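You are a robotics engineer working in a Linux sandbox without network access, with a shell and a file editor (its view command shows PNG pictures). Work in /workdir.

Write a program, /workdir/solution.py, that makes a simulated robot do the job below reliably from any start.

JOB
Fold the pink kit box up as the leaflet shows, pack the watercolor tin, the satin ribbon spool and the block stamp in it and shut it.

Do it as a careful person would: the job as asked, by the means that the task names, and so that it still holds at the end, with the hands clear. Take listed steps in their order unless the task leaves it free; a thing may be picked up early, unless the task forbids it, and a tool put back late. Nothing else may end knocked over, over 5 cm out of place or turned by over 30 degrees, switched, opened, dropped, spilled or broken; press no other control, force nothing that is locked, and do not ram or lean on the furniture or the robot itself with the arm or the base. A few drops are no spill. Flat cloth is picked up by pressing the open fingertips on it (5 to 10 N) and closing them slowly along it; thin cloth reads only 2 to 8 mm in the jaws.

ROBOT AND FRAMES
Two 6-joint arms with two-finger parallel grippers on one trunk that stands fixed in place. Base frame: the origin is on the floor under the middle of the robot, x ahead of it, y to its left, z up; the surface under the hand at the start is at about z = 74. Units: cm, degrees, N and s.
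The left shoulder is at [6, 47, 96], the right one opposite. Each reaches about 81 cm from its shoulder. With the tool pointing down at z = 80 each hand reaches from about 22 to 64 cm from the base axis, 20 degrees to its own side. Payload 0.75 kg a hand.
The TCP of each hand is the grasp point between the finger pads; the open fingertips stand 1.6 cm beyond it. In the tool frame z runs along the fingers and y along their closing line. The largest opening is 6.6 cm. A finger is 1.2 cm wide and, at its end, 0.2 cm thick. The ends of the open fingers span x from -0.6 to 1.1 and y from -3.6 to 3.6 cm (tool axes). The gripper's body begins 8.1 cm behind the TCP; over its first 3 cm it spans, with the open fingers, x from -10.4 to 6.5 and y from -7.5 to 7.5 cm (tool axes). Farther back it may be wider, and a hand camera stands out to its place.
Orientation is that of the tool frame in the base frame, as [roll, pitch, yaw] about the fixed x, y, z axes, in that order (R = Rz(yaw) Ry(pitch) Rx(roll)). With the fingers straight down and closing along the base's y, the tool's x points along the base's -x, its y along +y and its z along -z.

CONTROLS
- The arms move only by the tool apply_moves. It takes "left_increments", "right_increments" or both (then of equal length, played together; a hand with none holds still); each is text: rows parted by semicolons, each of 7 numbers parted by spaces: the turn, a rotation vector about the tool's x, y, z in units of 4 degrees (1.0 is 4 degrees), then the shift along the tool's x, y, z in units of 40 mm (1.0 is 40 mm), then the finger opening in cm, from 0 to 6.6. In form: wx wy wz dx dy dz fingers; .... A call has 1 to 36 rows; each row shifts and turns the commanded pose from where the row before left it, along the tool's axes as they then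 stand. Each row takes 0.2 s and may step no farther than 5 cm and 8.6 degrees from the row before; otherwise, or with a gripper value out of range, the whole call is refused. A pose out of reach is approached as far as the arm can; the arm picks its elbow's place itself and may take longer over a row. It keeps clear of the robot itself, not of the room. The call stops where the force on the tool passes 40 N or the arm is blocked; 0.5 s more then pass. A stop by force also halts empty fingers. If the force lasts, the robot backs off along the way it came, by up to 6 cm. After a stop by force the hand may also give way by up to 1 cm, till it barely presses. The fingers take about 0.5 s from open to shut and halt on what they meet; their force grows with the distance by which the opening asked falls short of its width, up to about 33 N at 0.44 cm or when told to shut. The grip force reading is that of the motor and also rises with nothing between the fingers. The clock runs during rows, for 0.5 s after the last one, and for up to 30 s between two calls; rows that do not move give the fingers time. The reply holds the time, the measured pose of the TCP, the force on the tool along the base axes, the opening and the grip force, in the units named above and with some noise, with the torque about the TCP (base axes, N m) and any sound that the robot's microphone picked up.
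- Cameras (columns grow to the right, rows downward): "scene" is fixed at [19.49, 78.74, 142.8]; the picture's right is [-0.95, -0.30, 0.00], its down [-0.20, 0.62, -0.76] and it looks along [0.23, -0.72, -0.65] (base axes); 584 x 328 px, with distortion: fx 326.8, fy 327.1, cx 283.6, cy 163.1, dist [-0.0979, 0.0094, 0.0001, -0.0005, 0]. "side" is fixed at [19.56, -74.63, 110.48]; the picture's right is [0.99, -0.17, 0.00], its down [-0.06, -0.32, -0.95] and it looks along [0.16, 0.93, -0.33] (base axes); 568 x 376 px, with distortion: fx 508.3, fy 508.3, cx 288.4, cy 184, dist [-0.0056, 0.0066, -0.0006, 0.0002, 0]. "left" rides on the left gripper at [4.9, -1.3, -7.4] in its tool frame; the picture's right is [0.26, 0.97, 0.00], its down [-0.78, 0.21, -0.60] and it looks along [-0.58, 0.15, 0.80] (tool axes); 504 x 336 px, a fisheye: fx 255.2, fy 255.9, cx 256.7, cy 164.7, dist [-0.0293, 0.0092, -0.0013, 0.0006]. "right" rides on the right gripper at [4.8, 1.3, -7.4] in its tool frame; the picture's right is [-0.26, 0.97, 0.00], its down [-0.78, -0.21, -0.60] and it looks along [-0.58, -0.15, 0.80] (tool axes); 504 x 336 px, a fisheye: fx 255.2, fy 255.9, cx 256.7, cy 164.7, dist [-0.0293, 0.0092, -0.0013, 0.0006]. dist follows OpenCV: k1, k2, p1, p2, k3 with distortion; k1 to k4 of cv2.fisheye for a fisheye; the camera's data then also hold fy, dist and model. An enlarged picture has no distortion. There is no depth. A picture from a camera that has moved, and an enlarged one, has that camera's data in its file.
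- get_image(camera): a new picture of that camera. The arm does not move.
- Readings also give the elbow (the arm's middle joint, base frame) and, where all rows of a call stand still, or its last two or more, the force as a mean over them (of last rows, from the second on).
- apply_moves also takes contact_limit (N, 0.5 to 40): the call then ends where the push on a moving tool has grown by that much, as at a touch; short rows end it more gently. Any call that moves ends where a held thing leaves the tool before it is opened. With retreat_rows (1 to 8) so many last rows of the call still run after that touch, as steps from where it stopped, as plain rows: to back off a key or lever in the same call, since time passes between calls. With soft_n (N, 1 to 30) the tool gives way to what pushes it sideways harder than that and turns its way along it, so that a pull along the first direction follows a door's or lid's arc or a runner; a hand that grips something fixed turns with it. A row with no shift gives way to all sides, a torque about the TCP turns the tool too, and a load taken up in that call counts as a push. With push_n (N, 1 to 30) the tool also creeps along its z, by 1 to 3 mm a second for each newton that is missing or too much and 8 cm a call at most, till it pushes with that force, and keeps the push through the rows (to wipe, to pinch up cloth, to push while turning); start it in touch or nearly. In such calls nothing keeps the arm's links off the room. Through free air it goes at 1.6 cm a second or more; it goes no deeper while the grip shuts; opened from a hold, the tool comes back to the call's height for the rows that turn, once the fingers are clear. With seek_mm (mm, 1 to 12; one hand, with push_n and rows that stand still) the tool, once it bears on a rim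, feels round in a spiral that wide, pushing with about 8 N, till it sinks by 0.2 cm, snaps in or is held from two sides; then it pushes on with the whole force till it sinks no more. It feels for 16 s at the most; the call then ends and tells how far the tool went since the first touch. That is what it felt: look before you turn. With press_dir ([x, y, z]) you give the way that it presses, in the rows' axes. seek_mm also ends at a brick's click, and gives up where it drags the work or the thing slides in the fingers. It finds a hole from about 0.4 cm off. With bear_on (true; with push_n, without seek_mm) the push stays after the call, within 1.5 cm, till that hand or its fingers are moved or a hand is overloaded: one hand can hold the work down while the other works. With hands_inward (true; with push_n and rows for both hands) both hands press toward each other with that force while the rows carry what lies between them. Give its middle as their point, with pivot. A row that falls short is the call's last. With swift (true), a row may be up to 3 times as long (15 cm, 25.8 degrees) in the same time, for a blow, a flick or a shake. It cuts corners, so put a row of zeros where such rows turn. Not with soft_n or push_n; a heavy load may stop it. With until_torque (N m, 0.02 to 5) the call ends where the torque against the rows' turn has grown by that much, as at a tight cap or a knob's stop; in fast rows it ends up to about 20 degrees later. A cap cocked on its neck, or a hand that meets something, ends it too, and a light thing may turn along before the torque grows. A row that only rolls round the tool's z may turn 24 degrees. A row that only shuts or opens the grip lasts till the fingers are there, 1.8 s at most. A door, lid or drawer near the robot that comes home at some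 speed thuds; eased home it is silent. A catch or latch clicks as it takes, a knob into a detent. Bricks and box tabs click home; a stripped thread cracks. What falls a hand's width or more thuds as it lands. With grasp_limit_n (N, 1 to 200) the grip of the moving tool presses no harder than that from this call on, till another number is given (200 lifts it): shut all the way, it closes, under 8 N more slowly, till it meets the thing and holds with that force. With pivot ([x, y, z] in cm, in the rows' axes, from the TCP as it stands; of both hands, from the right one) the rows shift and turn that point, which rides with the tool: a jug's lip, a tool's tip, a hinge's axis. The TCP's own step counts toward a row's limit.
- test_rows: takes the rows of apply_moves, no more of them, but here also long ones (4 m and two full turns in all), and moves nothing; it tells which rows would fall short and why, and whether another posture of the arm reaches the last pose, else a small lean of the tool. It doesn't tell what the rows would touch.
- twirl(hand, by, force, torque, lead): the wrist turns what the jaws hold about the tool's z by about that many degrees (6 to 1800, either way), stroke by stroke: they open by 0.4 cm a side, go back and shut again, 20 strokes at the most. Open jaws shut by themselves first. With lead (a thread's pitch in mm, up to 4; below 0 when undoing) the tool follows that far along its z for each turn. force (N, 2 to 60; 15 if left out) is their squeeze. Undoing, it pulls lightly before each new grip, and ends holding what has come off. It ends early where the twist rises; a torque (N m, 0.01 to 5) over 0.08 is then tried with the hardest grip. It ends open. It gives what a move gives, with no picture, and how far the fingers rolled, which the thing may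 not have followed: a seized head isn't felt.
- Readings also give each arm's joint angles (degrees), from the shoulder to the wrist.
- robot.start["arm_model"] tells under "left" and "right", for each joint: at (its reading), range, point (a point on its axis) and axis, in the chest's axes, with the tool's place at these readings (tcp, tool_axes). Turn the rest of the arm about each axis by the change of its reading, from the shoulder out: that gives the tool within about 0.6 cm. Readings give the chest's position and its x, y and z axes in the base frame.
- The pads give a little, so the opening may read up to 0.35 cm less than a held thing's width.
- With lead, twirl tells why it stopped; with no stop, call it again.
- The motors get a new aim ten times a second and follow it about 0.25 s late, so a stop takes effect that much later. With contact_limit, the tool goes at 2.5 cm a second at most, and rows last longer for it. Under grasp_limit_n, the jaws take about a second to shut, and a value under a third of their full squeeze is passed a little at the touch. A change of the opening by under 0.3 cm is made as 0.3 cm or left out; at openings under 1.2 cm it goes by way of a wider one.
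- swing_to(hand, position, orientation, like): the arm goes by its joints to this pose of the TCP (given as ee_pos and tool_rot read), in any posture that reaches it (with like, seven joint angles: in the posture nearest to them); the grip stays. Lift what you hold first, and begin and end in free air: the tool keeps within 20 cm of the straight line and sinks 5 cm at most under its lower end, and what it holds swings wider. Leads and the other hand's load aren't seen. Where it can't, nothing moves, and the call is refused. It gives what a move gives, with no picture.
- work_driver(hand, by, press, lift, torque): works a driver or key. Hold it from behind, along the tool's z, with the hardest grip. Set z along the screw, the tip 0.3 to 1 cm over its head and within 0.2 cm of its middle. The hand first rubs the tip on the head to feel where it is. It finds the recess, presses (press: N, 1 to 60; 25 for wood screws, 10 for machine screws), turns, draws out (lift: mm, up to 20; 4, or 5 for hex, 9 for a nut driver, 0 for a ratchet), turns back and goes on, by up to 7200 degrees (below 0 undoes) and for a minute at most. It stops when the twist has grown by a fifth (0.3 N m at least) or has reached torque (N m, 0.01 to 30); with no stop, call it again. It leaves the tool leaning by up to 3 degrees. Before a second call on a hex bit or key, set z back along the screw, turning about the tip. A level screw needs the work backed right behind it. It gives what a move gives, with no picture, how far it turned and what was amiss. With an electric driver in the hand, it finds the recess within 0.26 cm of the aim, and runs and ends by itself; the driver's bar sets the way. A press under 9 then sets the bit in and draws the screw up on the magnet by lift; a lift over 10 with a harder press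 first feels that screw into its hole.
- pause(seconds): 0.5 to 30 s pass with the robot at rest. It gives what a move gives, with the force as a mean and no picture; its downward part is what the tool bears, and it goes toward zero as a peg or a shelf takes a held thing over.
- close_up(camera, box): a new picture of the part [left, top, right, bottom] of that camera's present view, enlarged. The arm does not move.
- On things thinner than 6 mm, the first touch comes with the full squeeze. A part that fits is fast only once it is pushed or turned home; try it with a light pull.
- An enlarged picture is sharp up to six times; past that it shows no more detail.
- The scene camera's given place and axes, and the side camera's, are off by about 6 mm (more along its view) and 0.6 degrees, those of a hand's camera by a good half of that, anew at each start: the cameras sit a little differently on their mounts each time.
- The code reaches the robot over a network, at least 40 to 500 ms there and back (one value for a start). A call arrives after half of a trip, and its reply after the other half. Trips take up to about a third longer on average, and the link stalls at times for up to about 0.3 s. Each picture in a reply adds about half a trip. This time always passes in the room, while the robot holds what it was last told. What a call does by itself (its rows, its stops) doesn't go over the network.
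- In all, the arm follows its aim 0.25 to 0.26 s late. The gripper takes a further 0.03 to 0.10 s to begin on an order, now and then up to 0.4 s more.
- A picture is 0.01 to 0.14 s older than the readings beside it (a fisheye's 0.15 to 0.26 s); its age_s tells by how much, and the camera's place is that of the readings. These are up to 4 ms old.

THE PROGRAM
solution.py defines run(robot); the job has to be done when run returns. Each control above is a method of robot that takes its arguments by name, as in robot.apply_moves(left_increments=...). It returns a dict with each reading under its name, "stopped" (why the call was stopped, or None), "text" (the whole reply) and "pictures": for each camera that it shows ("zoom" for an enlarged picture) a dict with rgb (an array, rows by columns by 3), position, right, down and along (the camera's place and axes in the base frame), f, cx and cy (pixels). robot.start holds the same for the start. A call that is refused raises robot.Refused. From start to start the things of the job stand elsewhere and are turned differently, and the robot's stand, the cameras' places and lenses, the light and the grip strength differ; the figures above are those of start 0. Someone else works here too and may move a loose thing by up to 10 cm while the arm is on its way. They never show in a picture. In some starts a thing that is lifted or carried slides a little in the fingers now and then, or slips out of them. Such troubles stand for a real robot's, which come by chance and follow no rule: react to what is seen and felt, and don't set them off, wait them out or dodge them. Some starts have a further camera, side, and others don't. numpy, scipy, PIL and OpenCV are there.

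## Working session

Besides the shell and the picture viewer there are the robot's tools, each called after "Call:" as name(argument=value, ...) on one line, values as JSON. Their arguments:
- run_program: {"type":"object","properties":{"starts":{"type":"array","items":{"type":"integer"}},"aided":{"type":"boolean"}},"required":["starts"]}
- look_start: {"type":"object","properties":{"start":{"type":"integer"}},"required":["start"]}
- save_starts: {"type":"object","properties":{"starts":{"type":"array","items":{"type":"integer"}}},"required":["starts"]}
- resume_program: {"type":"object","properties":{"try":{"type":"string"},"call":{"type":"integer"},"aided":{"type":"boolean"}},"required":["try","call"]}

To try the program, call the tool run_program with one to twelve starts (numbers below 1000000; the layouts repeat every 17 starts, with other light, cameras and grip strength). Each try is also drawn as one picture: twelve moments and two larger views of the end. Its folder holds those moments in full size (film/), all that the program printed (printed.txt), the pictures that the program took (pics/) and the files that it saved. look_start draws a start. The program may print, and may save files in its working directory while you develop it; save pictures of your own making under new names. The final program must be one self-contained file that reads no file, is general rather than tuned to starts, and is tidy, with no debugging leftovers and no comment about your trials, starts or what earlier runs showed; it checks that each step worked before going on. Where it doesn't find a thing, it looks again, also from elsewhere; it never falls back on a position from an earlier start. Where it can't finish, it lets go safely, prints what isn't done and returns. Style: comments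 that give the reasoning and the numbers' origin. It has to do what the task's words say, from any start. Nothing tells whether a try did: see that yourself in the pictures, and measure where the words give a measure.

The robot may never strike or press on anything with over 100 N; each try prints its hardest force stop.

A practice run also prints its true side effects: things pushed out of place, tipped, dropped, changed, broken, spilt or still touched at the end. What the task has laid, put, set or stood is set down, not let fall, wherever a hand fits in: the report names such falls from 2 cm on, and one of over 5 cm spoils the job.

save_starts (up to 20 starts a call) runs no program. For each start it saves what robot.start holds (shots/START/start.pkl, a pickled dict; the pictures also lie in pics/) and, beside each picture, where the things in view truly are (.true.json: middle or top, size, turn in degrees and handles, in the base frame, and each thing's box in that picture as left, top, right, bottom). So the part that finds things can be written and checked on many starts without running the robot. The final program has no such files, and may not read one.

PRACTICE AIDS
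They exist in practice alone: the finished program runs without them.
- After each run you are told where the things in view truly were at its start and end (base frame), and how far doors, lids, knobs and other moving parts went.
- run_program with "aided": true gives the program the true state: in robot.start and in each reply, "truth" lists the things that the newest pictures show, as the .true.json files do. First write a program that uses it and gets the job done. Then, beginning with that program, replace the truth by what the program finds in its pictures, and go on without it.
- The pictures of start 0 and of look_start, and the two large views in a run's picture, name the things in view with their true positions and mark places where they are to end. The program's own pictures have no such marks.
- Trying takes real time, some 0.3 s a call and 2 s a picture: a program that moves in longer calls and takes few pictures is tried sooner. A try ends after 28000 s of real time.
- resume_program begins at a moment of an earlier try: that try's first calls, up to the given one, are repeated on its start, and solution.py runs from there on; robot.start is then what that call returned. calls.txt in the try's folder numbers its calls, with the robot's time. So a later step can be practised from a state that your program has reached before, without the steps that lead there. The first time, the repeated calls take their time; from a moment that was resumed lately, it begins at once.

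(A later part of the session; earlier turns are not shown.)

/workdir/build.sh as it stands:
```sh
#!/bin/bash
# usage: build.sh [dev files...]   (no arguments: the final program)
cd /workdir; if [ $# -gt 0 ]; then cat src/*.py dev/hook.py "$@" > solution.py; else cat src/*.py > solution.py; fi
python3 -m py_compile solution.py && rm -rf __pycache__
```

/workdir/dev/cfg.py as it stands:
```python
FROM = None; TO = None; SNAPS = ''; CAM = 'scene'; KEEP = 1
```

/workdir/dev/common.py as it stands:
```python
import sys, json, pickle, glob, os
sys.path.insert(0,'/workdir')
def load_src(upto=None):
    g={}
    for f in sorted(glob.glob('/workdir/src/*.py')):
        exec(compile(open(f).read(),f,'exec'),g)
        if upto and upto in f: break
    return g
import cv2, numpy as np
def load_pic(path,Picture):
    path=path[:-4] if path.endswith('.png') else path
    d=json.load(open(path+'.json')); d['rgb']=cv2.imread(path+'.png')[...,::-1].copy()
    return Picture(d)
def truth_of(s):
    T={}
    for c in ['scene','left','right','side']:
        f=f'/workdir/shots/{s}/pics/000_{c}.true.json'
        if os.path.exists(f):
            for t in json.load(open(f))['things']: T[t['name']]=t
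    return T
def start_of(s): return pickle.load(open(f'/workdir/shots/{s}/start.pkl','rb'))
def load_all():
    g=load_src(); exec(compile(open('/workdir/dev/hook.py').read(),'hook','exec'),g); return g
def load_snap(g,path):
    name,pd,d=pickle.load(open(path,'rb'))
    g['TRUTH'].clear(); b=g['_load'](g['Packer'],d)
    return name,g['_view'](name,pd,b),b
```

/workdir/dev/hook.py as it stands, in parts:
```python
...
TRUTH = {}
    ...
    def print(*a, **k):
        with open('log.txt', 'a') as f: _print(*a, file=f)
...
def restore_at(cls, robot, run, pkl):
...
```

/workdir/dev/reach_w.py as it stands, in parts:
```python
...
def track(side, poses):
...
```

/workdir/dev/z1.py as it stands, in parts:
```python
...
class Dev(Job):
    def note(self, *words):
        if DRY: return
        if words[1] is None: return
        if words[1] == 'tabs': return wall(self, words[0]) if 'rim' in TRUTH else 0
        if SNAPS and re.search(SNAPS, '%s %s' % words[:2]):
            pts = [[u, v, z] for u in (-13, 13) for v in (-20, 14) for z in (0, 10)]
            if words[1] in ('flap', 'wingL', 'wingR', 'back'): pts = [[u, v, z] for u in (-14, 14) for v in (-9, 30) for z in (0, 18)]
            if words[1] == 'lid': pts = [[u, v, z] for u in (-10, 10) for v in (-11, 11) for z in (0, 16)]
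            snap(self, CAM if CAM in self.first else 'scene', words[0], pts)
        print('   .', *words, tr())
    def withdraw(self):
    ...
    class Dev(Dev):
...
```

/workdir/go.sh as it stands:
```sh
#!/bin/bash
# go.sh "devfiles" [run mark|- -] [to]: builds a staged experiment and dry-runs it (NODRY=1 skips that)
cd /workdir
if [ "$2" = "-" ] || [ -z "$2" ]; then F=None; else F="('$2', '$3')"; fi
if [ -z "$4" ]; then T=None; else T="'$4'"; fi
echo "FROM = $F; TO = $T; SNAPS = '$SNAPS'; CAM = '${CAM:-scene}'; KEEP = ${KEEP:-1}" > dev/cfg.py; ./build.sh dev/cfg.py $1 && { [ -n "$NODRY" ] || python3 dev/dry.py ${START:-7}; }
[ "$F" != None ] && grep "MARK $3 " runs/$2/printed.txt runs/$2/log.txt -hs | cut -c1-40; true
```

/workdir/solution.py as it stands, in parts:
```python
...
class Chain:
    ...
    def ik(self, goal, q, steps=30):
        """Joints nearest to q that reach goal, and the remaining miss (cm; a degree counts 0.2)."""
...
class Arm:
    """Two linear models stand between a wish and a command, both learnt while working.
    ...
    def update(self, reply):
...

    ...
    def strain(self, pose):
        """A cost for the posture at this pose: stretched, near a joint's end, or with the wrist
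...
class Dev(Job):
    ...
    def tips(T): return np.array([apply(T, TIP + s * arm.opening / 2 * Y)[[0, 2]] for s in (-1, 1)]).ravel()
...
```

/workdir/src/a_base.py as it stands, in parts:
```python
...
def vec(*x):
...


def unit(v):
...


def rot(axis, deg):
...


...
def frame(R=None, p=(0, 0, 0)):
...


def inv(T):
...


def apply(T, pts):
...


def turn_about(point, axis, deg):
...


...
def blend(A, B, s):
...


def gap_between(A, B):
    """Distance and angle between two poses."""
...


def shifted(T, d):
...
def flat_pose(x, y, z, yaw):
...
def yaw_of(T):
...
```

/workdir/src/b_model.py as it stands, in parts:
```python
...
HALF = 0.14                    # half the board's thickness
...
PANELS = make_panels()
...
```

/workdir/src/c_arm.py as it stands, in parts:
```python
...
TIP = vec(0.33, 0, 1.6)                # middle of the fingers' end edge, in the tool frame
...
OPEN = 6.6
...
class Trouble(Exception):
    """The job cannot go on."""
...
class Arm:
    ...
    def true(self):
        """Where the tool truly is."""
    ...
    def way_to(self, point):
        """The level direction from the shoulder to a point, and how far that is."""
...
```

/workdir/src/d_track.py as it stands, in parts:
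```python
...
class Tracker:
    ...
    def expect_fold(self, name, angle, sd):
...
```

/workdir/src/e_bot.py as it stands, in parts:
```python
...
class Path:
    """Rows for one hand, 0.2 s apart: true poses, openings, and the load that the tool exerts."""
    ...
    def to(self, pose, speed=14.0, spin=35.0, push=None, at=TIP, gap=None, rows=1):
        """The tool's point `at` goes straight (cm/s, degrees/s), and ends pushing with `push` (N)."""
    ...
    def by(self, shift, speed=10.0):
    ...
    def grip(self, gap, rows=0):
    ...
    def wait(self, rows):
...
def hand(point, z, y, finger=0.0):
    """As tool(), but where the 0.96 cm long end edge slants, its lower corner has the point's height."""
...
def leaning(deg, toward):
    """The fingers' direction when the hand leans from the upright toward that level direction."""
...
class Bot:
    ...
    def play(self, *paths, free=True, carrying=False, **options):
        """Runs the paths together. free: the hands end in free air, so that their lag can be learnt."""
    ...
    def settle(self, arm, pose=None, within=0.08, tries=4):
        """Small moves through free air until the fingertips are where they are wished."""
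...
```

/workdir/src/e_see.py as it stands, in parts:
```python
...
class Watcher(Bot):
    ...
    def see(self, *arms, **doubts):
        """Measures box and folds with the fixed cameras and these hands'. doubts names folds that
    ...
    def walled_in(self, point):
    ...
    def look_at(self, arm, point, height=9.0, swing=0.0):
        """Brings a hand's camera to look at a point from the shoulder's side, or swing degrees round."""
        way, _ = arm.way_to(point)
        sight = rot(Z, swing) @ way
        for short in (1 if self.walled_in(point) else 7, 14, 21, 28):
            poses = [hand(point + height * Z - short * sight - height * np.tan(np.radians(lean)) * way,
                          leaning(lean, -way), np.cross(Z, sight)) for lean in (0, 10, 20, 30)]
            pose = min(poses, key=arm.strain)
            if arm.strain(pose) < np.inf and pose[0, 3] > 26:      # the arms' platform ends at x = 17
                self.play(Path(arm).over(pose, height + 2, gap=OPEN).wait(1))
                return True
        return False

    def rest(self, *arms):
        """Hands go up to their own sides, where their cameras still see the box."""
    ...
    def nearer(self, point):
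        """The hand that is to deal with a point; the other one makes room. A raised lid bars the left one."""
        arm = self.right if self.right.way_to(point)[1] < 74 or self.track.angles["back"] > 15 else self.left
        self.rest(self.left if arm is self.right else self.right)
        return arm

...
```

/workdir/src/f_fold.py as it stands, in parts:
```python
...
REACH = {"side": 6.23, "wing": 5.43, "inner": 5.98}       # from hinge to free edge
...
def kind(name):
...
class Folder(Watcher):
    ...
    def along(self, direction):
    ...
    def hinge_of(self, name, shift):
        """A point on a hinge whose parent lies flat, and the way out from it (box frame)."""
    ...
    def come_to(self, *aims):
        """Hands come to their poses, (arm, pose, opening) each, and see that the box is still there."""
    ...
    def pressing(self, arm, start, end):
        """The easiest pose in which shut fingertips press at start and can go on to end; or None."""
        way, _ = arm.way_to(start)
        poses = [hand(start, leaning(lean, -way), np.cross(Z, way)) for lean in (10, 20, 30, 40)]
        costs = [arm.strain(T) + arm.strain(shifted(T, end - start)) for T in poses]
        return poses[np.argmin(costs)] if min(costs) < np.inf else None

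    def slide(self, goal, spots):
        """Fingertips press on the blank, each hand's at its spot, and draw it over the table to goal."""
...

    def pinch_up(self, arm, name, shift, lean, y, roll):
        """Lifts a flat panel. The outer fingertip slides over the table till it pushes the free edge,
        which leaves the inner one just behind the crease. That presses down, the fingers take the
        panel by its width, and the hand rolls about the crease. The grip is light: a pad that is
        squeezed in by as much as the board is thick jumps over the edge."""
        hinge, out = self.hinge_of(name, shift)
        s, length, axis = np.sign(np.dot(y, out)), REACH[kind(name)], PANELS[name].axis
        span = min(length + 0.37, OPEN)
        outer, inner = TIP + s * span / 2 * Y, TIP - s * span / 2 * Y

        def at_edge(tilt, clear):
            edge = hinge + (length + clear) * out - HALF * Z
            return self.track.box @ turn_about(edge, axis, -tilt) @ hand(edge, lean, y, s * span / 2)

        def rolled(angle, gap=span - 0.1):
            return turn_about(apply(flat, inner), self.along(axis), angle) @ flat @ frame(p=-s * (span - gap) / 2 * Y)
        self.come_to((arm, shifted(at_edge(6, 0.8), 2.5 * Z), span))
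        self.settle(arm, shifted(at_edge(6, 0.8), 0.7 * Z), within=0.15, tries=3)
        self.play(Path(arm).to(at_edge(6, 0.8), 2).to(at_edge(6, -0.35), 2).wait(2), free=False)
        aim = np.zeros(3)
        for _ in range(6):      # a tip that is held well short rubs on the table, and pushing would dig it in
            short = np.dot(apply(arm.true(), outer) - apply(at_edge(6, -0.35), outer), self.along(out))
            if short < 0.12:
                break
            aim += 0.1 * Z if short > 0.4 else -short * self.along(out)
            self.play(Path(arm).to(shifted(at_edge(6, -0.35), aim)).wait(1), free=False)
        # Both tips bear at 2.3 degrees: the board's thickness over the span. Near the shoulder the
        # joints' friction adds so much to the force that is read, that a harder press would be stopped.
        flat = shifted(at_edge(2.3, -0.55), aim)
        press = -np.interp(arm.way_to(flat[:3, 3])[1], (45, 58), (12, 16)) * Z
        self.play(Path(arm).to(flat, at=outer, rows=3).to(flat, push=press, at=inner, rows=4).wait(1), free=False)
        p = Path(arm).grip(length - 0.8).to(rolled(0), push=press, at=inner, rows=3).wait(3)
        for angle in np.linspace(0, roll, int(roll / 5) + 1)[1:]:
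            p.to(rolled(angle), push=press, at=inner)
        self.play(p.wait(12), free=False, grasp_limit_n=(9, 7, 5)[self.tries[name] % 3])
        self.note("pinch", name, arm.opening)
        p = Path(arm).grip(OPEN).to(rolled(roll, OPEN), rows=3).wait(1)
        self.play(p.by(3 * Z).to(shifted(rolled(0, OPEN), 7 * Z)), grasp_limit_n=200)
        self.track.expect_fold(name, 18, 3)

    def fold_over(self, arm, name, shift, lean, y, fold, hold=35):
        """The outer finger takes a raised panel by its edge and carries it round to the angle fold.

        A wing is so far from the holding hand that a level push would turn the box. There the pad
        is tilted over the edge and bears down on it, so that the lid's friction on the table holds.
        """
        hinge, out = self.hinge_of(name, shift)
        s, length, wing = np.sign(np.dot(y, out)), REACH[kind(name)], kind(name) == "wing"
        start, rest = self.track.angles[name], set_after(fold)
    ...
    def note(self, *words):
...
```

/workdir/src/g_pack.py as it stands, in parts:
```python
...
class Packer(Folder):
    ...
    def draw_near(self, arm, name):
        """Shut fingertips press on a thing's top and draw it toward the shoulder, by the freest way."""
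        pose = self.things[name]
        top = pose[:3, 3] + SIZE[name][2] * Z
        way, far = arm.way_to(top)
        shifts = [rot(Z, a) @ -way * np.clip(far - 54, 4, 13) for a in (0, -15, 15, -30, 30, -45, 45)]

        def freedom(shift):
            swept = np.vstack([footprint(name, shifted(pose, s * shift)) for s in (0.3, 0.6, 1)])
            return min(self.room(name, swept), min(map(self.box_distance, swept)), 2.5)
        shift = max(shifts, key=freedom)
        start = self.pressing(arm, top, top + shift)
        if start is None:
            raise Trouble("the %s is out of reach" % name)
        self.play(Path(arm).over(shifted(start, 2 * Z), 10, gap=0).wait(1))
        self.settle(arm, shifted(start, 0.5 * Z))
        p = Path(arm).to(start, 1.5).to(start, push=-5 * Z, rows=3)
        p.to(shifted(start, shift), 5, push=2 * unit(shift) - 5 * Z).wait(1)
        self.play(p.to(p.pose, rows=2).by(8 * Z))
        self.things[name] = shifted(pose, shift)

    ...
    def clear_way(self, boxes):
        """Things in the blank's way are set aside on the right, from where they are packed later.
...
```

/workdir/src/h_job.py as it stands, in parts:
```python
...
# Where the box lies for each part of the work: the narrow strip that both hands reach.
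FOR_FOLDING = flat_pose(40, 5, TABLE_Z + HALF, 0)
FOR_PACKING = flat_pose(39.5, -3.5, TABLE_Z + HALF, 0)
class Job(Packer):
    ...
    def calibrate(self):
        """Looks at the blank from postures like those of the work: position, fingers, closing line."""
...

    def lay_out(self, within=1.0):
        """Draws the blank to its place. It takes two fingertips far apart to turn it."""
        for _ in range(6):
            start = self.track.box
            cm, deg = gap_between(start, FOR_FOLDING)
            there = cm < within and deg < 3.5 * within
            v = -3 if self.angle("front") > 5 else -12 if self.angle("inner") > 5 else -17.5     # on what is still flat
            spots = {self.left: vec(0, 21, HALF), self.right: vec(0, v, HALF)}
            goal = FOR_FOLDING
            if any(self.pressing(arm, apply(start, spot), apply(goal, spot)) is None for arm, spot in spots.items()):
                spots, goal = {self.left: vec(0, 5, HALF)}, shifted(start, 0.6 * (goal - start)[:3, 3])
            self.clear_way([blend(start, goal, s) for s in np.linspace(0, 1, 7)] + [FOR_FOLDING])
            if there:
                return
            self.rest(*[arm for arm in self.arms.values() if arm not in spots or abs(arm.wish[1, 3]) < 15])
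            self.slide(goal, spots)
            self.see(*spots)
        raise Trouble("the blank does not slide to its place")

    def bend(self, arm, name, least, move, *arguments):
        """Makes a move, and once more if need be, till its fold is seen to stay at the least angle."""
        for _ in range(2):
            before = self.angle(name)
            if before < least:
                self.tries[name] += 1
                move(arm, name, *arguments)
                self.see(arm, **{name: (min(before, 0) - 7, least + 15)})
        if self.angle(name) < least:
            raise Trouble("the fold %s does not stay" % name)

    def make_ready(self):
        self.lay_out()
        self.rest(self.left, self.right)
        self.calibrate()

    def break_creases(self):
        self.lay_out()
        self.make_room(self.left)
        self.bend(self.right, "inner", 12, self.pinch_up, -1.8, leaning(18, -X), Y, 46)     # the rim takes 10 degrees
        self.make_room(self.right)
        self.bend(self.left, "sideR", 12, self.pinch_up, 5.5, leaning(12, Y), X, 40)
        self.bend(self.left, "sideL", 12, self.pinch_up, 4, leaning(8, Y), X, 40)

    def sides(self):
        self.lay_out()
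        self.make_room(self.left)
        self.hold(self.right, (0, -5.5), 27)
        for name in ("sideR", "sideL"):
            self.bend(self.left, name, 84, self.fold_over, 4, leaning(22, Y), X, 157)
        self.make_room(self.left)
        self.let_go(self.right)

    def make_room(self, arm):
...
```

```bash
cd /workdir && grep -h "pinch inner" runs/07[14]_start*/log.txt | cut -c1-100; cat > dev/z2.py <<'E'
def trial(self, arm, name, shift, lean, y, tilt=2.3, inward=0, limit=7, press=16, share=0.0, first=5.0, step=False, roll=15, closing=0.8):
    hinge, out = self.hinge_of(name, shift)
    s, length, axis = np.sign(np.dot(y, out)), REACH[kind(name)], PANELS[name].axis
    span = min(length + 0.37, OPEN)
    outer, inner = TIP + s * span / 2 * Y, TIP - s * span / 2 * Y
    at = inner + share * (outer - inner)
    def at_edge(tilt, clear):
        edge = hinge + (length + clear) * out - HALF * Z
        return self.track.box @ turn_about(edge, axis, -tilt) @ hand(edge, lean, y, s * span / 2)
    def rolled(angle, gap=span - 0.1):
        return turn_about(apply(flat, inner), self.along(axis), angle) @ flat @ frame(p=-s * (span - gap) / 2 * Y)
    def log(label, r):
        B = inv(self.track.box) @ arm.true()
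        print('   %-6s' % label, np.array([apply(B, TIP + k * s * arm.opening / 2 * Y)[[0, 2]] for k in (-1, 1)]).ravel(), 'tilt %.1f' % np.degrees(np.arcsin(s * B[2, 1])), 'gap', arm.opening, 'grip', r[arm.side + '_grip_force'], 'F', arm.force, TRUTH['pink kit box']['centre'][0], '->', TRUTH[name]['now'])
    self.come_to((arm, shifted(at_edge(6, 0.8), 2.5 * Z), span))
    self.settle(arm, shifted(at_edge(6, 0.8), 0.7 * Z), within=0.15, tries=3)
    self.play(Path(arm).to(at_edge(6, 0.8), 2).wait(1), free=False)
    aim = np.zeros(3)
    for _ in range(4):
        high = (apply(arm.true(), outer) - apply(at_edge(6, 0.8), outer))[2]
        if high < 0.03: break
        aim -= (high + 0.03) * Z
        self.play(Path(arm).to(shifted(at_edge(6, 0.8), aim)).wait(1), free=False)
    r = self.play(Path(arm).to(shifted(at_edge(6, -0.35), aim), 2).wait(2), free=False); log('edge', r)
    flat = shifted(at_edge(tilt, -0.55), aim * 0)
    push = -press * Z
    r = self.play(Path(arm).to(flat, at=outer, rows=3).to(flat, push=push, at=at, rows=4).wait(1), free=False); log('press', r)
    push = push - inward * self.along(out)
    p = Path(arm).grip(length - closing).to(rolled(0), push=push, at=at, rows=3).wait(3)
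    r = self.play(p, free=False, grasp_limit_n=limit); log('shut', r); p = Path(arm)
    for angle in [first] + list(np.arange(first + 5, roll + 1, 5)):
        p.to(rolled(angle), push=push, at=inner, spin=45)
        if step: r = self.play(p, free=False); log('r%d' % angle, r); p = Path(arm)
    if not step: r = self.play(p, free=False); log('roll', r)
    got = TRUTH[name]['now']
    p = Path(arm).to(arm.wish, rows=2).grip(OPEN).to(rolled(roll, OPEN), rows=3).wait(1)
    self.play(p.by(3 * Z).to(shifted(rolled(0, OPEN), 7 * Z)), grasp_limit_n=200)
    return got
def run(robot):
    b = restore_at(Dev, robot, '074_start1', '197')
    Job.withdraw(b)
    b.lay_out(); b.make_room(b.right)
    for v in (dict(step=True, first=2), dict(inward=-4), dict(limit=14), dict(inward=4), dict(tilt=4.5, share=0.25)):
        print(v)
        if trial(b, b.left, "sideR", 5.5, leaning(12, Y), X, **v) > 3: break
E
NODRY=1 ./go.sh "dev/z1.py dev/z2.py"
```

```text
   . pinch inner 6.3 box [39.7, 6.4, 74.2] -3.0 tilt 0 rim=10.1 inner=37.6
   . pinch inner 6.26 box [39.9, 5.1, 74.2] -1.0 tilt 0 rim=8.9 inner=39.1
   . pinch inner 6.24 box [40.6, 6.4, 74.2] -1.0 tilt 0 rim=7.9 inner=40.8
   . pinch inner 6.24 box [40.9, 5.1, 74.2] 2.0 tilt 0 rim=9.3 inner=38.3
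   . pinch inner 6.24 box [41.2, 5.3, 74.2] -2.0 tilt 0 rim=8.5 inner=39.9
   . pinch inner 6.24 box [39.9, 5.6, 74.2] 0.0 tilt 0 rim=8.2 inner=40.0
   . pinch inner 6.29 box [39.2, 5.2, 74.2] 1.0 tilt 0 rim=11.0 inner=36.7
   . pinch inner 6.24 box [40.6, 5.1, 74.2] 2.0 tilt 0 rim=9.3 inner=38.8
   . pinch inner 6.25 box [39.8, 6.2, 74.2] -3.0 tilt 0 rim=8.8 inner=39.2
   . pinch inner 6.21 box [40.7, 6.5, 74.2] -1.0 tilt 0 rim=8.8 inner=39.4
   . pinch inner 6.21 box [40.9, 5.5, 74.2] 3.0 tilt 0 rim=8.9 inner=38.2
   . pinch inner 6.27 box [41.0, 5.6, 74.2] -1.0 tilt 0 rim=9.4 inner=38.7
   . pinch inner 6.29 box [39.5, 5.3, 74.2] 0.0 tilt 0 rim=10.7 inner=36.6
```

Call:
resume_program(try="074_start1", call=197, aided=true)

```text
start 1: the program ran to its end; ended at 387 s after 70 calls; force stops 0; side effects: none; picture: runs/077_start1/film.png
truly, at the start (base frame, cm): pink kit box middle [37.3, 11.4, 74.1], turned -25.0 degrees; watercolor tin middle [34.4, -20.7, 74.8], turned 73.0 degrees; pink kit box inside top [37.4, 11.6, 74.3], turned -25.0 degrees; satin ribbon spool middle [57.6, -26.6, 74.8], turned 1.0 degrees; block stamp middle [44.9, -19.6, 74.8], turned 173.0 degrees; pink kit box inner wall middle [29.9, -4.7, 74.1], turned to -0.0 degrees (shut 90.0, open 0.0); pink kit box right front ear middle [43.7, -2.8, 74.1], turned to -0.0 degrees (shut 90.0, open 0.0); pink kit box wall top middle [31.3, -1.6, 74.1], turned to -0.0 degrees (shut 90.0, open 0.0); pink kit box front wall middle [32.8, 1.6, 74.1], turned to -0.0 degrees (shut 90.0, open 0.0); pink kit box left side middle [26.6, 16.4, 74.1], turned to -0.0 degrees (shut 90.0, open 0.0); pink kit box left front ear middle [22.3, 7.0, 74.1], turned to -0.0 degrees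 (shut 90.0, open 0.0); pink kit box back wall middle [41.8, 21.3, 74.1], turned to -0.0 degrees (shut 90.0, open 0.0); pink kit box right side middle [48.0, 6.5, 74.1], turned to -0.0 degrees (shut 90.0, open 0.0); pink kit box left back ear middle [30.9, 25.7, 74.1], turned to 0.0 degrees (shut 90.0, open 0.0); pink kit box right back ear middle [52.3, 15.8, 74.1], turned to 0.0 degrees (shut 90.0, open 0.0); pink kit box lid middle [46.1, 30.6, 74.1], turned to -0.0 degrees (shut 90.0, open 0.0)
truly, at the end (base frame, cm): pink kit box middle [35.5, 5.9, 74.2], turned 1.0 degrees; watercolor tin middle [46.8, -28.1, 74.8], turned 0.0 degrees; pink kit box inside top [35.5, 6.1, 74.3], turned 1.0 degrees; satin ribbon spool middle [57.6, -26.6, 74.8], turned 1.0 degrees; block stamp middle [46.9, -36.1, 74.8], turned 180.0 degrees; pink kit box right back ear middle [47.2, 16.3, 74.2], turned to 1.2 degrees (shut 90.0, open 0.0); pink kit box right side middle [47.3, 6.0, 74.2], turned to 0.0 degrees (shut 90.0, open 0.0); pink kit box inner wall middle [35.7, -11.8, 75.0], turned to 15.6 degrees (shut 90.0, open 0.0); pink kit box back wall middle [35.4, 16.7, 74.2], turned to 0.0 degrees (shut 90.0, open 0.0); pink kit box wall top middle [35.7, -8.4, 74.2], turned to 0.1 degrees (shut 90.0, open 0.0); pink kit box right lid wing middle [45.8, 27.5, 74.2], turned to 0.0 degrees (shut 90.0, open 0.0); pink kit box front wall middle [35.6, -4.9, 74.2], turned to -0.0 degrees (shut 90.0, open 0.0); pink kit box right front ear middle [47.4, -4.2, 74.2], turned to 0.1 degrees (shut 90.0, open 0.0); pink kit box lid middle [35.2, 27.0, 74.1], turned to 0.0 degrees (shut 90.0, open 0.0); pink kit box left front ear middle [23.8, -4.5, 74.2], turned to 0.1 degrees (shut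 90.0, open 0.0); pink kit box left back ear middle [23.6, 16.0, 74.2], turned to 0.6 degrees (shut 90.0, open 0.0)
truly, parts that move: pink kit box inner wall turns from 90 (shut) to 0 (open) degrees: -0 at the start, -0 to 15.6 on the way, 15.6 at the end; pink kit box right front ear turns from 90 (shut) to 0 (open) degrees: -0 at the start, -0 to 0.1 on the way, 0.1 at the end; pink kit box wall top turns from 90 (shut) to 0 (open) degrees: -0 at the start, -0 to 0.1 on the way, 0.1 at the end; pink kit box front wall turns from 90 (shut) to 0 (open) degrees: -0 at the start, -0 to -0 on the way, -0 at the end; pink kit box left side turns from 90 (shut) to 0 (open) degrees: -0 at the start, -0 to -0 on the way, -0 at the end; pink kit box left front ear turns from 90 (shut) to 0 (open) degrees: -0 at the start, -0 to 0.1 on the way, 0.1 at the end; pink kit box back wall turns from 90 (shut) to 0 (open) degrees: -0 at the start, -0 to -0 on the way, 0 at the end; pink kit box right side turns from 90 (shut) to 0 (open) degrees: -0 at the start, -0.1 to 13.5 on the way, 0 at the end
```

```bash
cd /workdir; cat runs/$(ls runs | tail -1)/log.txt | cut -c1-220
```

```text
   see[206] 0.92 [38.0, 5.9] -1.0 err [ 0.24 -0.25 -0.29] backearL=0.7 backearR=1.1? inner=15.6  
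{'step': True, 'first': 2}
   edge   [ 7.99  0.61 14.53 -0.05] tilt -5.8 gap 6.58 grip 0.1 F [ 18.2 -12.9  -5.9] 39.4 -> -0.0
   press  [ 7.64  0.15 14.23 -0.11] tilt -2.3 gap 6.6 grip 0.4 F [ 2.9 -0.4 26.2] 39.1 -> 0.0
   shut   [ 7.63  0.14 14.18 -0.11] tilt -2.3 gap 6.55 grip 6.8 F [-3.7  1.9 18.2] 39.1 -> 0.0
   r2     [ 7.61  0.15 14.16  0.13] tilt -0.2 gap 6.55 grip 6.7 F [11.3 -6.6  9.5] 39.1 -> 2.2
   r7     [ 7.55  0.17 14.03  0.68] tilt 4.5 gap 6.5 grip 5.4 F [11.2 -7.9  7.4] 39.0 -> 7.1
   r12    [ 7.5   0.19 13.03  1.08] tilt 9.1 gap 5.6 grip 0.1 F [ 4.  -4.   7.2] 39.0 -> 0.0
{'inward': -4}
   edge   [ 7.96  0.66 14.53 -0.01] tilt -5.8 gap 6.6 grip 0.0 F [ 17.2 -11.2  -6.5] 38.5 -> -0.0
   press  [ 7.6   0.16 14.2  -0.1 ] tilt -2.3 gap 6.6 grip 0.2 F [-1.5  1.9 26.6] 38.2 -> 0.0
   shut   [ 7.63  0.16 14.2  -0.09] tilt -2.2 gap 6.58 grip 9.4 F [-13.5   5.3  17.8] 38.2 -> 0.1
   roll   [ 8.09  0.21 13.38  1.38] tilt 12.5 gap 5.42 grip 0.0 F [ 5.4 -6.7  7.9] 38.5 -> 0.4
{'limit': 14}
   edge   [ 8.12  0.96 14.69  0.32] tilt -5.5 gap 6.6 grip 0.2 F [ 17.2 -10.6  -5.4] 38.3 -> 0.4
   press  [ 8.    0.31 14.5   0.13] tilt -1.6 gap 6.5 grip 0.1 F [-10.1   8.1  26.3] 38.4 -> -0.1
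   shut   [ 8.89  0.22 14.34  0.16] tilt -0.7 gap 5.45 grip 0.7 F [ 4.7 -3.3 16.6] 38.2 -> -0.1
   roll   [ 8.15  0.19 13.39  1.29] tilt 11.9 gap 5.35 grip 0.0 F [10.7 -7.3  5.9] 37.7 -> 0.0
{'inward': 4}
   edge   [ 8.15  0.68 14.71  0.  ] tilt -5.9 gap 6.6 grip 0.4 F [12.2 -7.9 -5.7] 37.1 -> 0.0
   press  [ 8.05  0.16 14.65 -0.08] tilt -2.1 gap 6.6 grip 0.0 F [-5.6  5.7 24.3] 37.0 -> 0.0
   shut   [ 8.03  0.16 14.58 -0.09] tilt -2.2 gap 6.55 grip 8.5 F [13.1 -4.1 20.5] 37.0 -> -0.0
   roll   [ 7.22  0.2  13.43  1.45] tilt 11.4 gap 6.33 grip 7.8 F [11.7 -6.1 10.1] 36.0 -> 13.5
```

```bash
cd /workdir
cp -r src keep/src_074 && python3 - <<'E'
import re
s=open('src/f_fold.py').read()
a=s.index('    def pinch_up('); b=s.index('    def fold_over(')
s=s[:a]+'''    def pinch_up(self, arm, name, shift, lean, y, roll):
        """Lifts a flat panel. The outer fingertip slides over the table till it pushes the free edge,
        which leaves the inner one just behind the crease. That presses down, the fingers take the
        panel by its width, and the hand rolls about the crease. The grip is light, since a pad that is
        squeezed in by as much as the board is thick jumps over the edge; so the hand also draws
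        inward, which keeps the outer pad on the edge."""
        hinge, out = self.hinge_of(name, shift)
        s, length, axis = np.sign(np.dot(y, out)), REACH[kind(name)], PANELS[name].axis
        span = min(length + 0.37, OPEN)
        outer, inner, inward = TIP + s * span / 2 * Y, TIP - s * span / 2 * Y, -self.along(out)

        def at_edge(clear, up=0.0, tilt=5.0):
            edge = hinge + (length + clear) * out + (up - HALF) * Z
            return self.track.box @ turn_about(edge, axis, -tilt) @ hand(edge, lean, y, s * span / 2)

        def tip():      # how far the outer one is from the edge, and above the table
            off = apply(arm.true(), outer) - apply(at_edge(0), outer)
            self.note("tip", None, -np.dot(off, inward), off[2])
            return -np.dot(off, inward), off[2]

        def rolled(angle, gap=span - 0.1):
            return turn_about(apply(flat, inner), self.along(axis), angle) @ flat @ frame(p=-s * (span - gap) / 2 * Y)
        self.come_to((arm, at_edge(1.2, 2.5), span))
        for low in (0.05, 0.2, 0.35):
            # A joint that turns back shifts the tip by more than the board is thick, so the approach is shallow.
            self.play(Path(arm).to(at_edge(1.6, 0.8), 5).to(at_edge(1.1, 0.5), 2).wait(1))
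            tip()
            self.play(Path(arm).to(at_edge(0.6, 0.3), 2).wait(1))
            tip()
            p = Path(arm).to(at_edge(0.3, 0.05 - low), 2)
            for clear in (-0.5, -0.9, -1.3, -1.7):      # a tip that rubs on the table stays behind
                self.play(p.to(at_edge(clear, -low), 2, push=(1 - clear) * inward - Z, at=outer).wait(1), free=False)
                p = Path(arm)
                if tip()[0] < -0.25:
                    break
            if tip()[1] < 0.2:
                break
            self.play(Path(arm).to(at_edge(clear, 1)))
            self.see(arm)
        # Both tips bear at 2.3 degrees: the board's thickness over the span. Near the shoulder the
        # joints' friction adds so much to the force that is read, that a harder press would be stopped.
        flat = at_edge(tip()[0] - 0.2, tilt=2.3)
        press = 2 * inward - np.interp(arm.way_to(flat[:3, 3])[1], (45, 58), (12, 16)) * Z
        p = Path(arm).to(flat, push=2 * inward - 2 * Z, at=outer, rows=3).to(flat, push=press, at=inner, rows=4)
        self.play(p.wait(1), free=False)
        tip()
        p = Path(arm).grip(length - 0.8).to(rolled(0), push=press + 1.5 * inward, at=inner, rows=3).wait(3)
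        for angle in np.linspace(0, roll, int(roll / 5) + 1)[1:]:
            p.to(rolled(angle), push=press + 1.5 * inward, at=inner)
        self.play(p.wait(12), free=False, grasp_limit_n=(9, 7, 5)[self.tries[name] % 3])
        self.note("pinch", name, arm.opening)
        p = Path(arm).grip(OPEN).to(rolled(roll, OPEN), rows=3).wait(1)
        self.play(p.by(3 * Z).to(shifted(rolled(0, OPEN), 7 * Z)), grasp_limit_n=200)
        self.track.expect_fold(name, 18, 3)

'''+s[b:]
open('src/f_fold.py','w').write(s)
s=open('src/h_job.py').read()
s=s.replace('FOR_FOLDING = flat_pose(40, 5,','FOR_FOLDING = flat_pose(39.5, 5,').replace('self.pinch_up, 5.5, leaning(12, Y), X, 40','self.pinch_up, 6, leaning(14, Y), X, 40')
open('src/h_job.py','w').write(s)
s=open('src/e_see.py').read()
old=s[s.index('        sight = rot(Z, swing) @ way\n'):s.index('            poses = [hand(point + height')]
s=s.replace(old,'''        for short, more in product((1 if self.walled_in(point) else 7, 14, 21, 28), (0, 30, -30, 60, -60)):
            sight = rot(Z, swing + more) @ way
''')
open('src/e_see.py','w').write(s)
s=open('dev/z1.py').read()
s=s.replace("        if words[1] is None: return\n","        if words[0] == 'tip': self.tips = getattr(self, 'tips', []); t = '(%.2f %.2f)' % words[2:]; self.tips += [t] * (t not in self.tips[-1:])\n        if words[0] == 'pinch': print('    ', *self.tips); self.tips = []\n        if words[1] is None: return\n")
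open('dev/z1.py','w').write(s)
E
head -30 src/a_base.py
```

```text
import copy
import re
from collections import Counter

import numpy as np
import cv2
from scipy.spatial.transform import Rotation
from scipy.optimize import least_squares
from scipy.ndimage import map_coordinates


# ---------------------------------------------------------------- geometry (cm, degrees)

def vec(*x):
    return np.array(x, float)


def unit(v):
    v = np.asarray(v, float)
    return v / max(np.linalg.norm(v), 1e-12)


def rot(axis, deg):
    return cv2.Rodrigues(unit(axis) * np.radians(deg))[0]


def rotvec(R):
    return np.degrees(Rotation.from_matrix(R).as_rotvec())
```

```bash
cd /workdir && sed -i 's/^from collections import Counter/from collections import Counter\nfrom itertools import product/' src/a_base.py && ./go.sh dev/z1.py && for s in 0 1 2 3 4 5 8 9 12 13 16; do (echo "$s: $(SKIP=box,elbow,step,limit timeout 500 python3 dev/dry.py $s 2>&1 | tail -4 | cut -c1-150)") & if (( $(jobs -r | wc -l) >= 2 )); then wait -n; fi; done; wait
```

```text
  !! bend:1867/pinch_up:1329 step -27.4 left row 13/26 q [ 45.  39.  99. -72.  17.  18.]
  !! bend:1867/pinch_up:1332 step -31.1 left row 6/12 q [ 43.  35.  94. -29.  22. -25.]
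  !! bend:1867/pinch_up:1305 platform 1.2 left row 1/5 q [ 62.  30. 109.  -1.  34. -26.]
  !! bend:1867/pinch_up:1307 platform 1.8 left row 0/3 q [ 61.  31. 108.  -1.  34. -27.]
  !! bend:1867/fold_ear:1398 hands 3.0 row 56/77
  !! bend:1867/fold_over:1361 step -27.5 left row 21/40 q [ 32.  27. 119. -78.  21.  16.]
dry ok: 162 moves, 671 s
0:   !! bend:1867/pinch_up:1305 platform 1.2 left row 1/5 q [ 63.  30. 109.  -2.  32. -26.]
  !! bend:1867/pinch_up:1307 platform 1.8 left row 0/3 q [ 62.  31. 108.  -2.  32. -28.]
  !! bend:1867/fold_ear:1398 hands 3.0 row 56/77
dry ok: 176 moves, 700 s
1:   !! bend:1867/pinch_up:1305 platform 1.2 left row 1/5 q [ 62.  30. 109.  -3.  33. -26.]
  !! bend:1867/pinch_up:1307 platform 1.8 left row 0/3 q [ 62.  31. 108.  -3.  33. -27.]
  !! bend:1867/fold_ear:1398 hands 3.0 row 56/77
dry ok: 176 moves, 700 s
2:   !! bend:1867/pinch_up:1305 platform 1.2 left row 1/5 q [ 62.  29. 109.  -1.  32. -28.]
  !! bend:1867/pinch_up:1307 platform 1.8 left row 0/3 q [ 61.  30. 108.  -1.  32. -30.]
  !! bend:1867/fold_ear:1398 hands 3.0 row 56/77
dry ok: 198 moves, 758 s
3:   !! bend:1867/pinch_up:1307 platform 1.8 left row 0/3 q [ 61.  31. 107.  -1.  34. -26.]
  !! front_wall:1930/roll_in:1451 table 2.0 right row 4/65 q [ 24.  40. 114.  95.  56. -65.]
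  !! bend:1867/fold_ear:1398 hands 3.0 row 56/77
dry ok: 176 moves, 712 s
4:   !! bend:1867/pinch_up:1305 platform 1.2 left row 1/5 q [ 62.  30. 108.  -3.  35. -28.]
  !! bend:1867/pinch_up:1307 platform 1.8 left row 0/3 q [ 61.  31. 107.  -3.  35. -30.]
  !! bend:1867/fold_ear:1398 hands 3.0 row 56/77
dry ok: 167 moves, 678 s
5:   !! bend:1867/pinch_up:1305 platform 1.2 left row 1/5 q [ 63.  30. 108.  -4.  35. -25.]
  !! bend:1867/pinch_up:1307 platform 1.8 left row 0/3 q [ 62.  31. 107.  -4.  35. -26.]
  !! bend:1867/fold_ear:1398 hands 3.0 row 56/77
dry ok: 176 moves, 699 s
8:   !! bend:1867/pinch_up:1305 platform 1.2 left row 1/5 q [ 61.  30. 108.   2.  31. -28.]
  !! bend:1867/pinch_up:1307 platform 1.8 left row 0/3 q [ 60.  31. 108.   2.  31. -30.]
  !! bend:1867/fold_ear:1398 hands 3.0 row 56/77
dry ok: 167 moves, 678 s
9:   !! bend:1867/pinch_up:1305 platform 1.2 left row 1/5 q [ 62.  30. 109.  -1.  32. -25.]
  !! bend:1867/pinch_up:1307 platform 1.8 left row 0/3 q [ 61.  31. 108.  -1.  32. -26.]
  !! bend:1867/fold_ear:1398 hands 3.0 row 56/77
dry ok: 167 moves, 680 s
12:   !! bend:1867/pinch_up:1305 platform 1.2 left row 1/5 q [ 61.  30. 108.   2.  34. -24.]
  !! bend:1867/pinch_up:1307 platform 1.8 left row 0/3 q [ 60.  31. 107.   3.  34. -25.]
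  !! bend:1867/fold_ear:1398 hands 3.0 row 56/77
dry ok: 158 moves, 656 s
13:   !! bend:1867/pinch_up:1305 platform 1.2 left row 1/5 q [ 62.  30. 108.  -1.  35. -29.]
  !! bend:1867/pinch_up:1307 platform 1.8 left row 0/3 q [ 61.  31. 107.  -1.  35. -30.]
  !! bend:1867/fold_ear:1398 hands 3.0 row 56/77
dry ok: 213 moves, 809 s
16:   !! bend:1867/pinch_up:1305 platform 1.2 left row 1/5 q [ 63.  29. 110.  -3.  31. -23.]
  !! bend:1867/pinch_up:1307 platform 1.8 left row 0/3 q [ 62.  30. 109.  -3.  31. -24.]
  !! bend:1867/fold_ear:1398 hands 3.0 row 56/77
dry trouble the watercolor tin is out of reach
```

```bash
cd /workdir && python3 - <<'E'
s=open('src/h_job.py').read()
s=s.replace('FOR_FOLDING = flat_pose(39.5, 5,','FOR_FOLDING = flat_pose(40, 5,')
old=s[s.index('    def lay_out('):s.index('    def bend(')]
new='''    def lay_out(self, off=0.0, within=1.0):
        """Draws the blank to its place, or that much farther off. It takes two fingertips far apart to turn it."""
        place = shifted(FOR_FOLDING, off * X)
        for _ in range(6):
            start, goal = self.track.box, place
            cm, deg = gap_between(start, place)
            v = -3 if self.angle("front") > 5 else -12 if self.angle("inner") > 5 else -17.5     # on what is still flat
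            spots = {self.left: vec(0, 21, HALF), self.right: vec(0, v, HALF)}
            if any(self.pressing(arm, apply(start, spot), apply(goal, spot)) is None for arm, spot in spots.items()):
                spots, goal = {self.left: vec(0, 5, HALF)}, shifted(start, 0.6 * (goal - start)[:3, 3])
            self.clear_way([blend(start, goal, s) for s in np.linspace(0, 1, 7)] + [FOR_FOLDING])
            if cm < within and deg < 3.5 * within:
                return
            self.rest(*[arm for arm in self.arms.values() if arm not in spots or abs(arm.wish[1, 3]) < 15])
            self.slide(goal, spots)
            self.see(*spots)
        raise Trouble("the blank does not slide to its place")

'''
s=s.replace(old,new)
old=s[s.index('    def make_ready('):s.index('    def sides(')]
new='''    def make_ready(self):
        self.lay_out(-1)
        self.rest(self.left, self.right)
        self.calibrate()

    def break_creases(self):
        """The far side is at the end of the left hand's reach, and the near one close to the arms' platform."""
        def pinch(arm, name, off, *how):
            self.lay_out(off, within=1 if arm is self.left else 2.5)
            self.make_room(self.right if arm is self.left else self.left)
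            self.pinch_up(arm, name, *how)
        self.bend(self.left, "sideR", 12, pinch, -1, 6, leaning(12, Y), X, 40)
        self.bend(self.left, "sideL", 12, pinch, 0.5, 4, leaning(8, Y), X, 40)
        self.bend(self.right, "inner", 12, pinch, 0.5, -1.8, leaning(18, -X), Y, 46)     # the rim takes 10 degrees

'''
s=s.replace(old,new)
open('src/h_job.py','w').write(s)
E
./go.sh dev/z1.py; V=1 SKIP=box,elbow,step,limit,platform,hands python3 dev/dry.py 16 2>&1 | cut -c1-160 | tail -20
```

```text
  !! pinch:1881/pinch_up:1329 step -23.1 left row 13/26 q [ 46.  39.  98. -69.  20.  16.]
  !! pinch:1881/pinch_up:1332 step -27.2 left row 6/12 q [ 44.  35.  94. -32.  25. -21.]
  !! bend:1866/fold_ear:1398 hands 3.0 row 57/78
  !! bend:1866/fold_over:1361 step -27.3 left row 21/40 q [ 31.  28. 117. -75.  20.  12.]
dry ok: 167 moves, 683 s
   move right spool [ 62.8 -27.3] lean 8 -> [42.3 -0. ] 70 ([62.8, -27.3, 74.8], -5.0, 0) True
   move right stamp [ 51.7 -21.3] lean 0 -> [42.5 -6.2] -90 ([51.7, -21.3, 74.8], 140.0, 0) True
dry trouble the watercolor tin is out of reach
```

```bash
cd /workdir && python3 - <<'E'
import sys; sys.path.insert(0,'dev')
from common import truth_of
for s in range(17):
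    t=truth_of(str(s)); print(s, [(n[-5:], t[n]['centre'][:2], t[n]['yaw']) for n in ('pink kit box','watercolor tin','satin ribbon spool','block stamp')])
E
cat > dev/z2.py <<'E'
_dn = Dev.draw_near
def dn(self, arm, name):
    print('draw', name, self.things[name][:3, 3], yaw_of(self.things[name]), arm.way_to(self.things[name][:3, 3])); _dn(self, arm, name)
Dev.draw_near = dn
E
NODRY=1 ./go.sh "dev/z1.py dev/z2.py"; V=1 SKIP=box,elbow,step,limit,platform,hands python3 dev/dry.py 16 2>&1 | cut -c1-160 | tail
```

```text
0 [('t box', [34.3, 12.3], 0.0), ('r tin', [30.4, -16.0], 59.0), ('spool', [50.9, -9.7], -133.0), ('stamp', [52.4, -24.3], -85.0)]
1 [('t box', [37.3, 11.4], -25.0), ('r tin', [34.4, -20.7], 73.0), ('spool', [57.6, -26.6], 1.0), ('stamp', [44.9, -19.6], 173.0)]
2 [('t box', [40.9, 20.8], 12.0), ('r tin', [52.5, -16.2], -168.0), ('spool', [45.8, -6.5], 116.0), ('stamp', [63.5, 11.0], -95.0)]
3 [('t box', [39.8, 20.7], -6.0), ('r tin', [38.8, -8.5], 122.0), ('spool', [57.6, -9.4], -13.0), ('stamp', [33.0, -29.0], 132.0)]
4 [('t box', [40.0, 17.1], -1.0), ('r tin', [35.5, -28.4], -122.0), ('spool', [40.8, -12.3], 35.0), ('stamp', [59.0, -21.4], 18.0)]
5 [('t box', [38.0, 11.0], 1.0), ('r tin', [38.4, -21.9], 172.0), ('spool', [53.6, -11.0], -19.0), ('stamp', [56.0, -22.8], -151.0)]
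6 [('t box', [44.5, 13.3], 38.0), ('r tin', [35.5, -18.0], 17.0), ('spool', [49.9, -14.1], -163.0), ('stamp', [47.7, -23.1], 162.0)]
7 [('t box', [41.5, 5.9], 18.0), ('r tin', [62.1, -23.8], 171.0), ('spool', [41.2, -23.2], 93.0), ('stamp', [38.3, -32.3], -90.0)]
8 [('t box', [44.2, 10.5], -7.0), ('r tin', [56.1, -33.9], -48.0), ('spool', [58.5, -19.9], -115.0), ('stamp', [41.5, -21.3], 42.0)]
9 [('t box', [38.5, 2.1], -38.0), ('r tin', [35.9, -26.5], -33.0), ('spool', [51.9, -19.0], -34.0), ('stamp', [49.0, -33.3], 159.0)]
10 [('t box', [41.7, 11.7], -2.0), ('r tin', [53.8, -24.9], -170.0), ('spool', [57.9, -10.7], 66.0), ('stamp', [38.1, -21.1], -156.0)]
11 [('t box', [42.3, 11.1], -6.0), ('r tin', [38.5, -15.5], 76.0), ('spool', [64.0, -24.2], -63.0), ('stamp', [53.9, -21.3], 105.0)]
12 [('t box', [39.3, 3.6], 22.0), ('r tin', [32.8, -27.0], -84.0), ('spool', [48.8, -31.2], -88.0), ('stamp', [56.1, -22.3], -140.0)]
13 [('t box', [44.8, 33.3], 11.0), ('r tin', [46.3, 6.8], -20.0), ('spool', [40.3, -7.1], 91.0), ('stamp', [64.2, 12.4], -129.0)]
14 [('t box', [45.7, 19.5], 28.0), ('r tin', [50.4, -6.1], 8.0), ('spool', [57.2, -21.7], 5.0), ('stamp', [42.4, -22.1], -166.0)]
15 [('t box', [46.7, 5.1], -16.0), ('r tin', [39.5, -32.2], -132.0), ('spool', [33.2, -20.2], 98.0), ('stamp', [57.4, -24.3], 31.0)]
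16 [('t box', [42.6, 11.2], 21.0), ('r tin', [67.1, -13.6], -52.0), ('spool', [62.8, -27.3], -5.0), ('stamp', [51.7, -21.3], 140.0)]
   move right spool [ 62.8 -27.3] lean 8 -> [42.3 -0. ] 70 ([62.8, -27.3, 74.8], -5.0, 0) True
   move right stamp [ 51.7 -21.3] lean 0 -> [42.5 -6.2] -90 ([51.7, -21.3, 74.8], 140.0, 0) True
draw watercolor tin [ 67.1 -13.6  74. ] -52.0 (array([ 0.88,  0.48, -0.  ]), np.float64(69.64596249029802))
dry trouble the watercolor tin is out of reach
```

```bash
cd /workdir && cat > /tmp/t1.py <<'E'
import pickle, numpy as np
g={'__name__':'x'}; exec(open('/workdir/solution.py').read().split('# ======== development')[0], g); globals().update(g)
st=pickle.load(open('/workdir/shots/16/start.pkl','rb')); arm=Arm(st,'right')
for far in range(60,82,2):
    p=arm.chain.points[1]*(1,1,0)+far*vec(.88,.48,0)+75.6*Z; way,_=arm.way_to(p); out=[]
    for lean in (20,30,40,50,55,60):
        T=hand(p,leaning(lean,-way),np.cross(Z,way)); q,m=arm.chain.ik(T,(-28,30,80,0,40,0),30)
        out.append('%5.1f(%3d %3d %3d)'%(arm.strain(T),q[1],q[2],q[4]))
    print(far,*out)
print(arm.chain.lo, arm.chain.hi)
E
python3 /tmp/t1.py
```

```text
60   0.0( 50  68  41)   1.2( 45  81  23)   inf( 43  90   5)   inf( 43  97 -11)   inf( 44 100 -19)   inf( 46 101 -27)
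62   0.0( 54  60  45)   0.8( 49  74  26)   inf( 46  84   9)   inf( 46  91  -8)   inf( 46  94 -16)   inf( 48  96 -24)
64   0.0( 59  50  50)   0.4( 52  66  30)   2.2( 49  77  12)   inf( 48  85  -4)   inf( 49  88 -13)   inf( 50  90 -21)
66   inf( 66  36  57)   0.0( 57  57  35)   1.9( 53  70  16)   inf( 51  79  -1)   inf( 52  82  -9)   inf( 52  84 -17)
68   inf( 70   2  85)   0.0( 62  46  40)   1.4( 56  62  20)   inf( 55  72   2)   inf( 55  75  -5)   inf( 55  78 -14)
70   inf( 70  22  64)   inf( 70  31  48)   0.9( 61  52  25)   inf( 58  64   6)   inf( 58  68  -1)   inf( 58  71 -10)
72   inf( 64  22  64)   inf( 70   2  71)   inf( 67  40  32)   inf( 63  55  11)   inf( 62  59   2)   inf( 62  63  -5)
74   inf( 70  10  65)   inf( 70  22  53)   inf( 70  27  38)   inf( 68  43  17)   inf( 67  49   8)   inf( 66  54   0)
76   inf( 70   8  69)   inf( 64  22  52)   inf( 70   2  57)   inf( 70  29  25)   inf( 70  37  14)   inf( 70  42   5)
78   inf( 70   5  70)   inf( 62  22  52)   inf( 70  22  41)   inf( 70   2  57)   inf( 70  19  23)   inf( 70  31  11)
80   inf( 70   3  71)   inf( 70   9  57)   inf( 64  22  40)   inf( 70   8  35)   inf( 70   2  46)   inf( 70   2  56)
[-175. -104.    2. -175. -105. -175.] [175.  70. 178. 175. 126. 175.]
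```

```bash
cd /workdir && python3 - <<'E'
s=open('src/g_pack.py').read()
s=s.replace('''        start = self.pressing(arm, top, top + shift)
        if start is None:
''','''        start, end = (self.pressing(arm, point, point) for point in (top, top + shift))
        if start is None or end is None:
''').replace("p.to(shifted(start, shift), 5, push=2 * unit(shift) - 5 * Z).wait(1)","p.to(end, 5, push=2 * unit(shift) - 5 * Z).wait(1)")
open('src/g_pack.py','w').write(s)
s=open('src/f_fold.py').read()
s=s.replace("for lean in (10, 20, 30, 40)]\n        costs","for lean in (10, 20, 30, 40, 45, 50)]\n        costs")
open('src/f_fold.py','w').write(s)
s=open('src/e_see.py').read()
s=s.replace("self.right.way_to(point)[1] < 74 or","self.right.way_to(point)[1] < 73 or")
open('src/e_see.py','w').write(s)
E
V=1 SKIP=box,elbow,step,limit,platform,hands START=16 ./go.sh dev/z1.py 2>&1 | cut -c1-160 | tail -4; NODRY=1 ./go.sh dev/z1.py - - break_creases
```

```text
   move right stamp [ 51.7 -21.3] lean 0 -> [42.5 -6.2] -90 ([51.7, -21.3, 74.8], 140.0, 0) True
   draw right r tin [ 67.1 -13.6] -> [ 55.69 -19.83] ([67.1, -13.6, 74.8], -52.0)
   move right r tin [ 55.69 -19.83] lean 0 -> [36.75 -3.3 ] -90 ([67.1, -13.6, 74.8], -52.0, 0) True
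dry ok: 167 moves, 690 s
```

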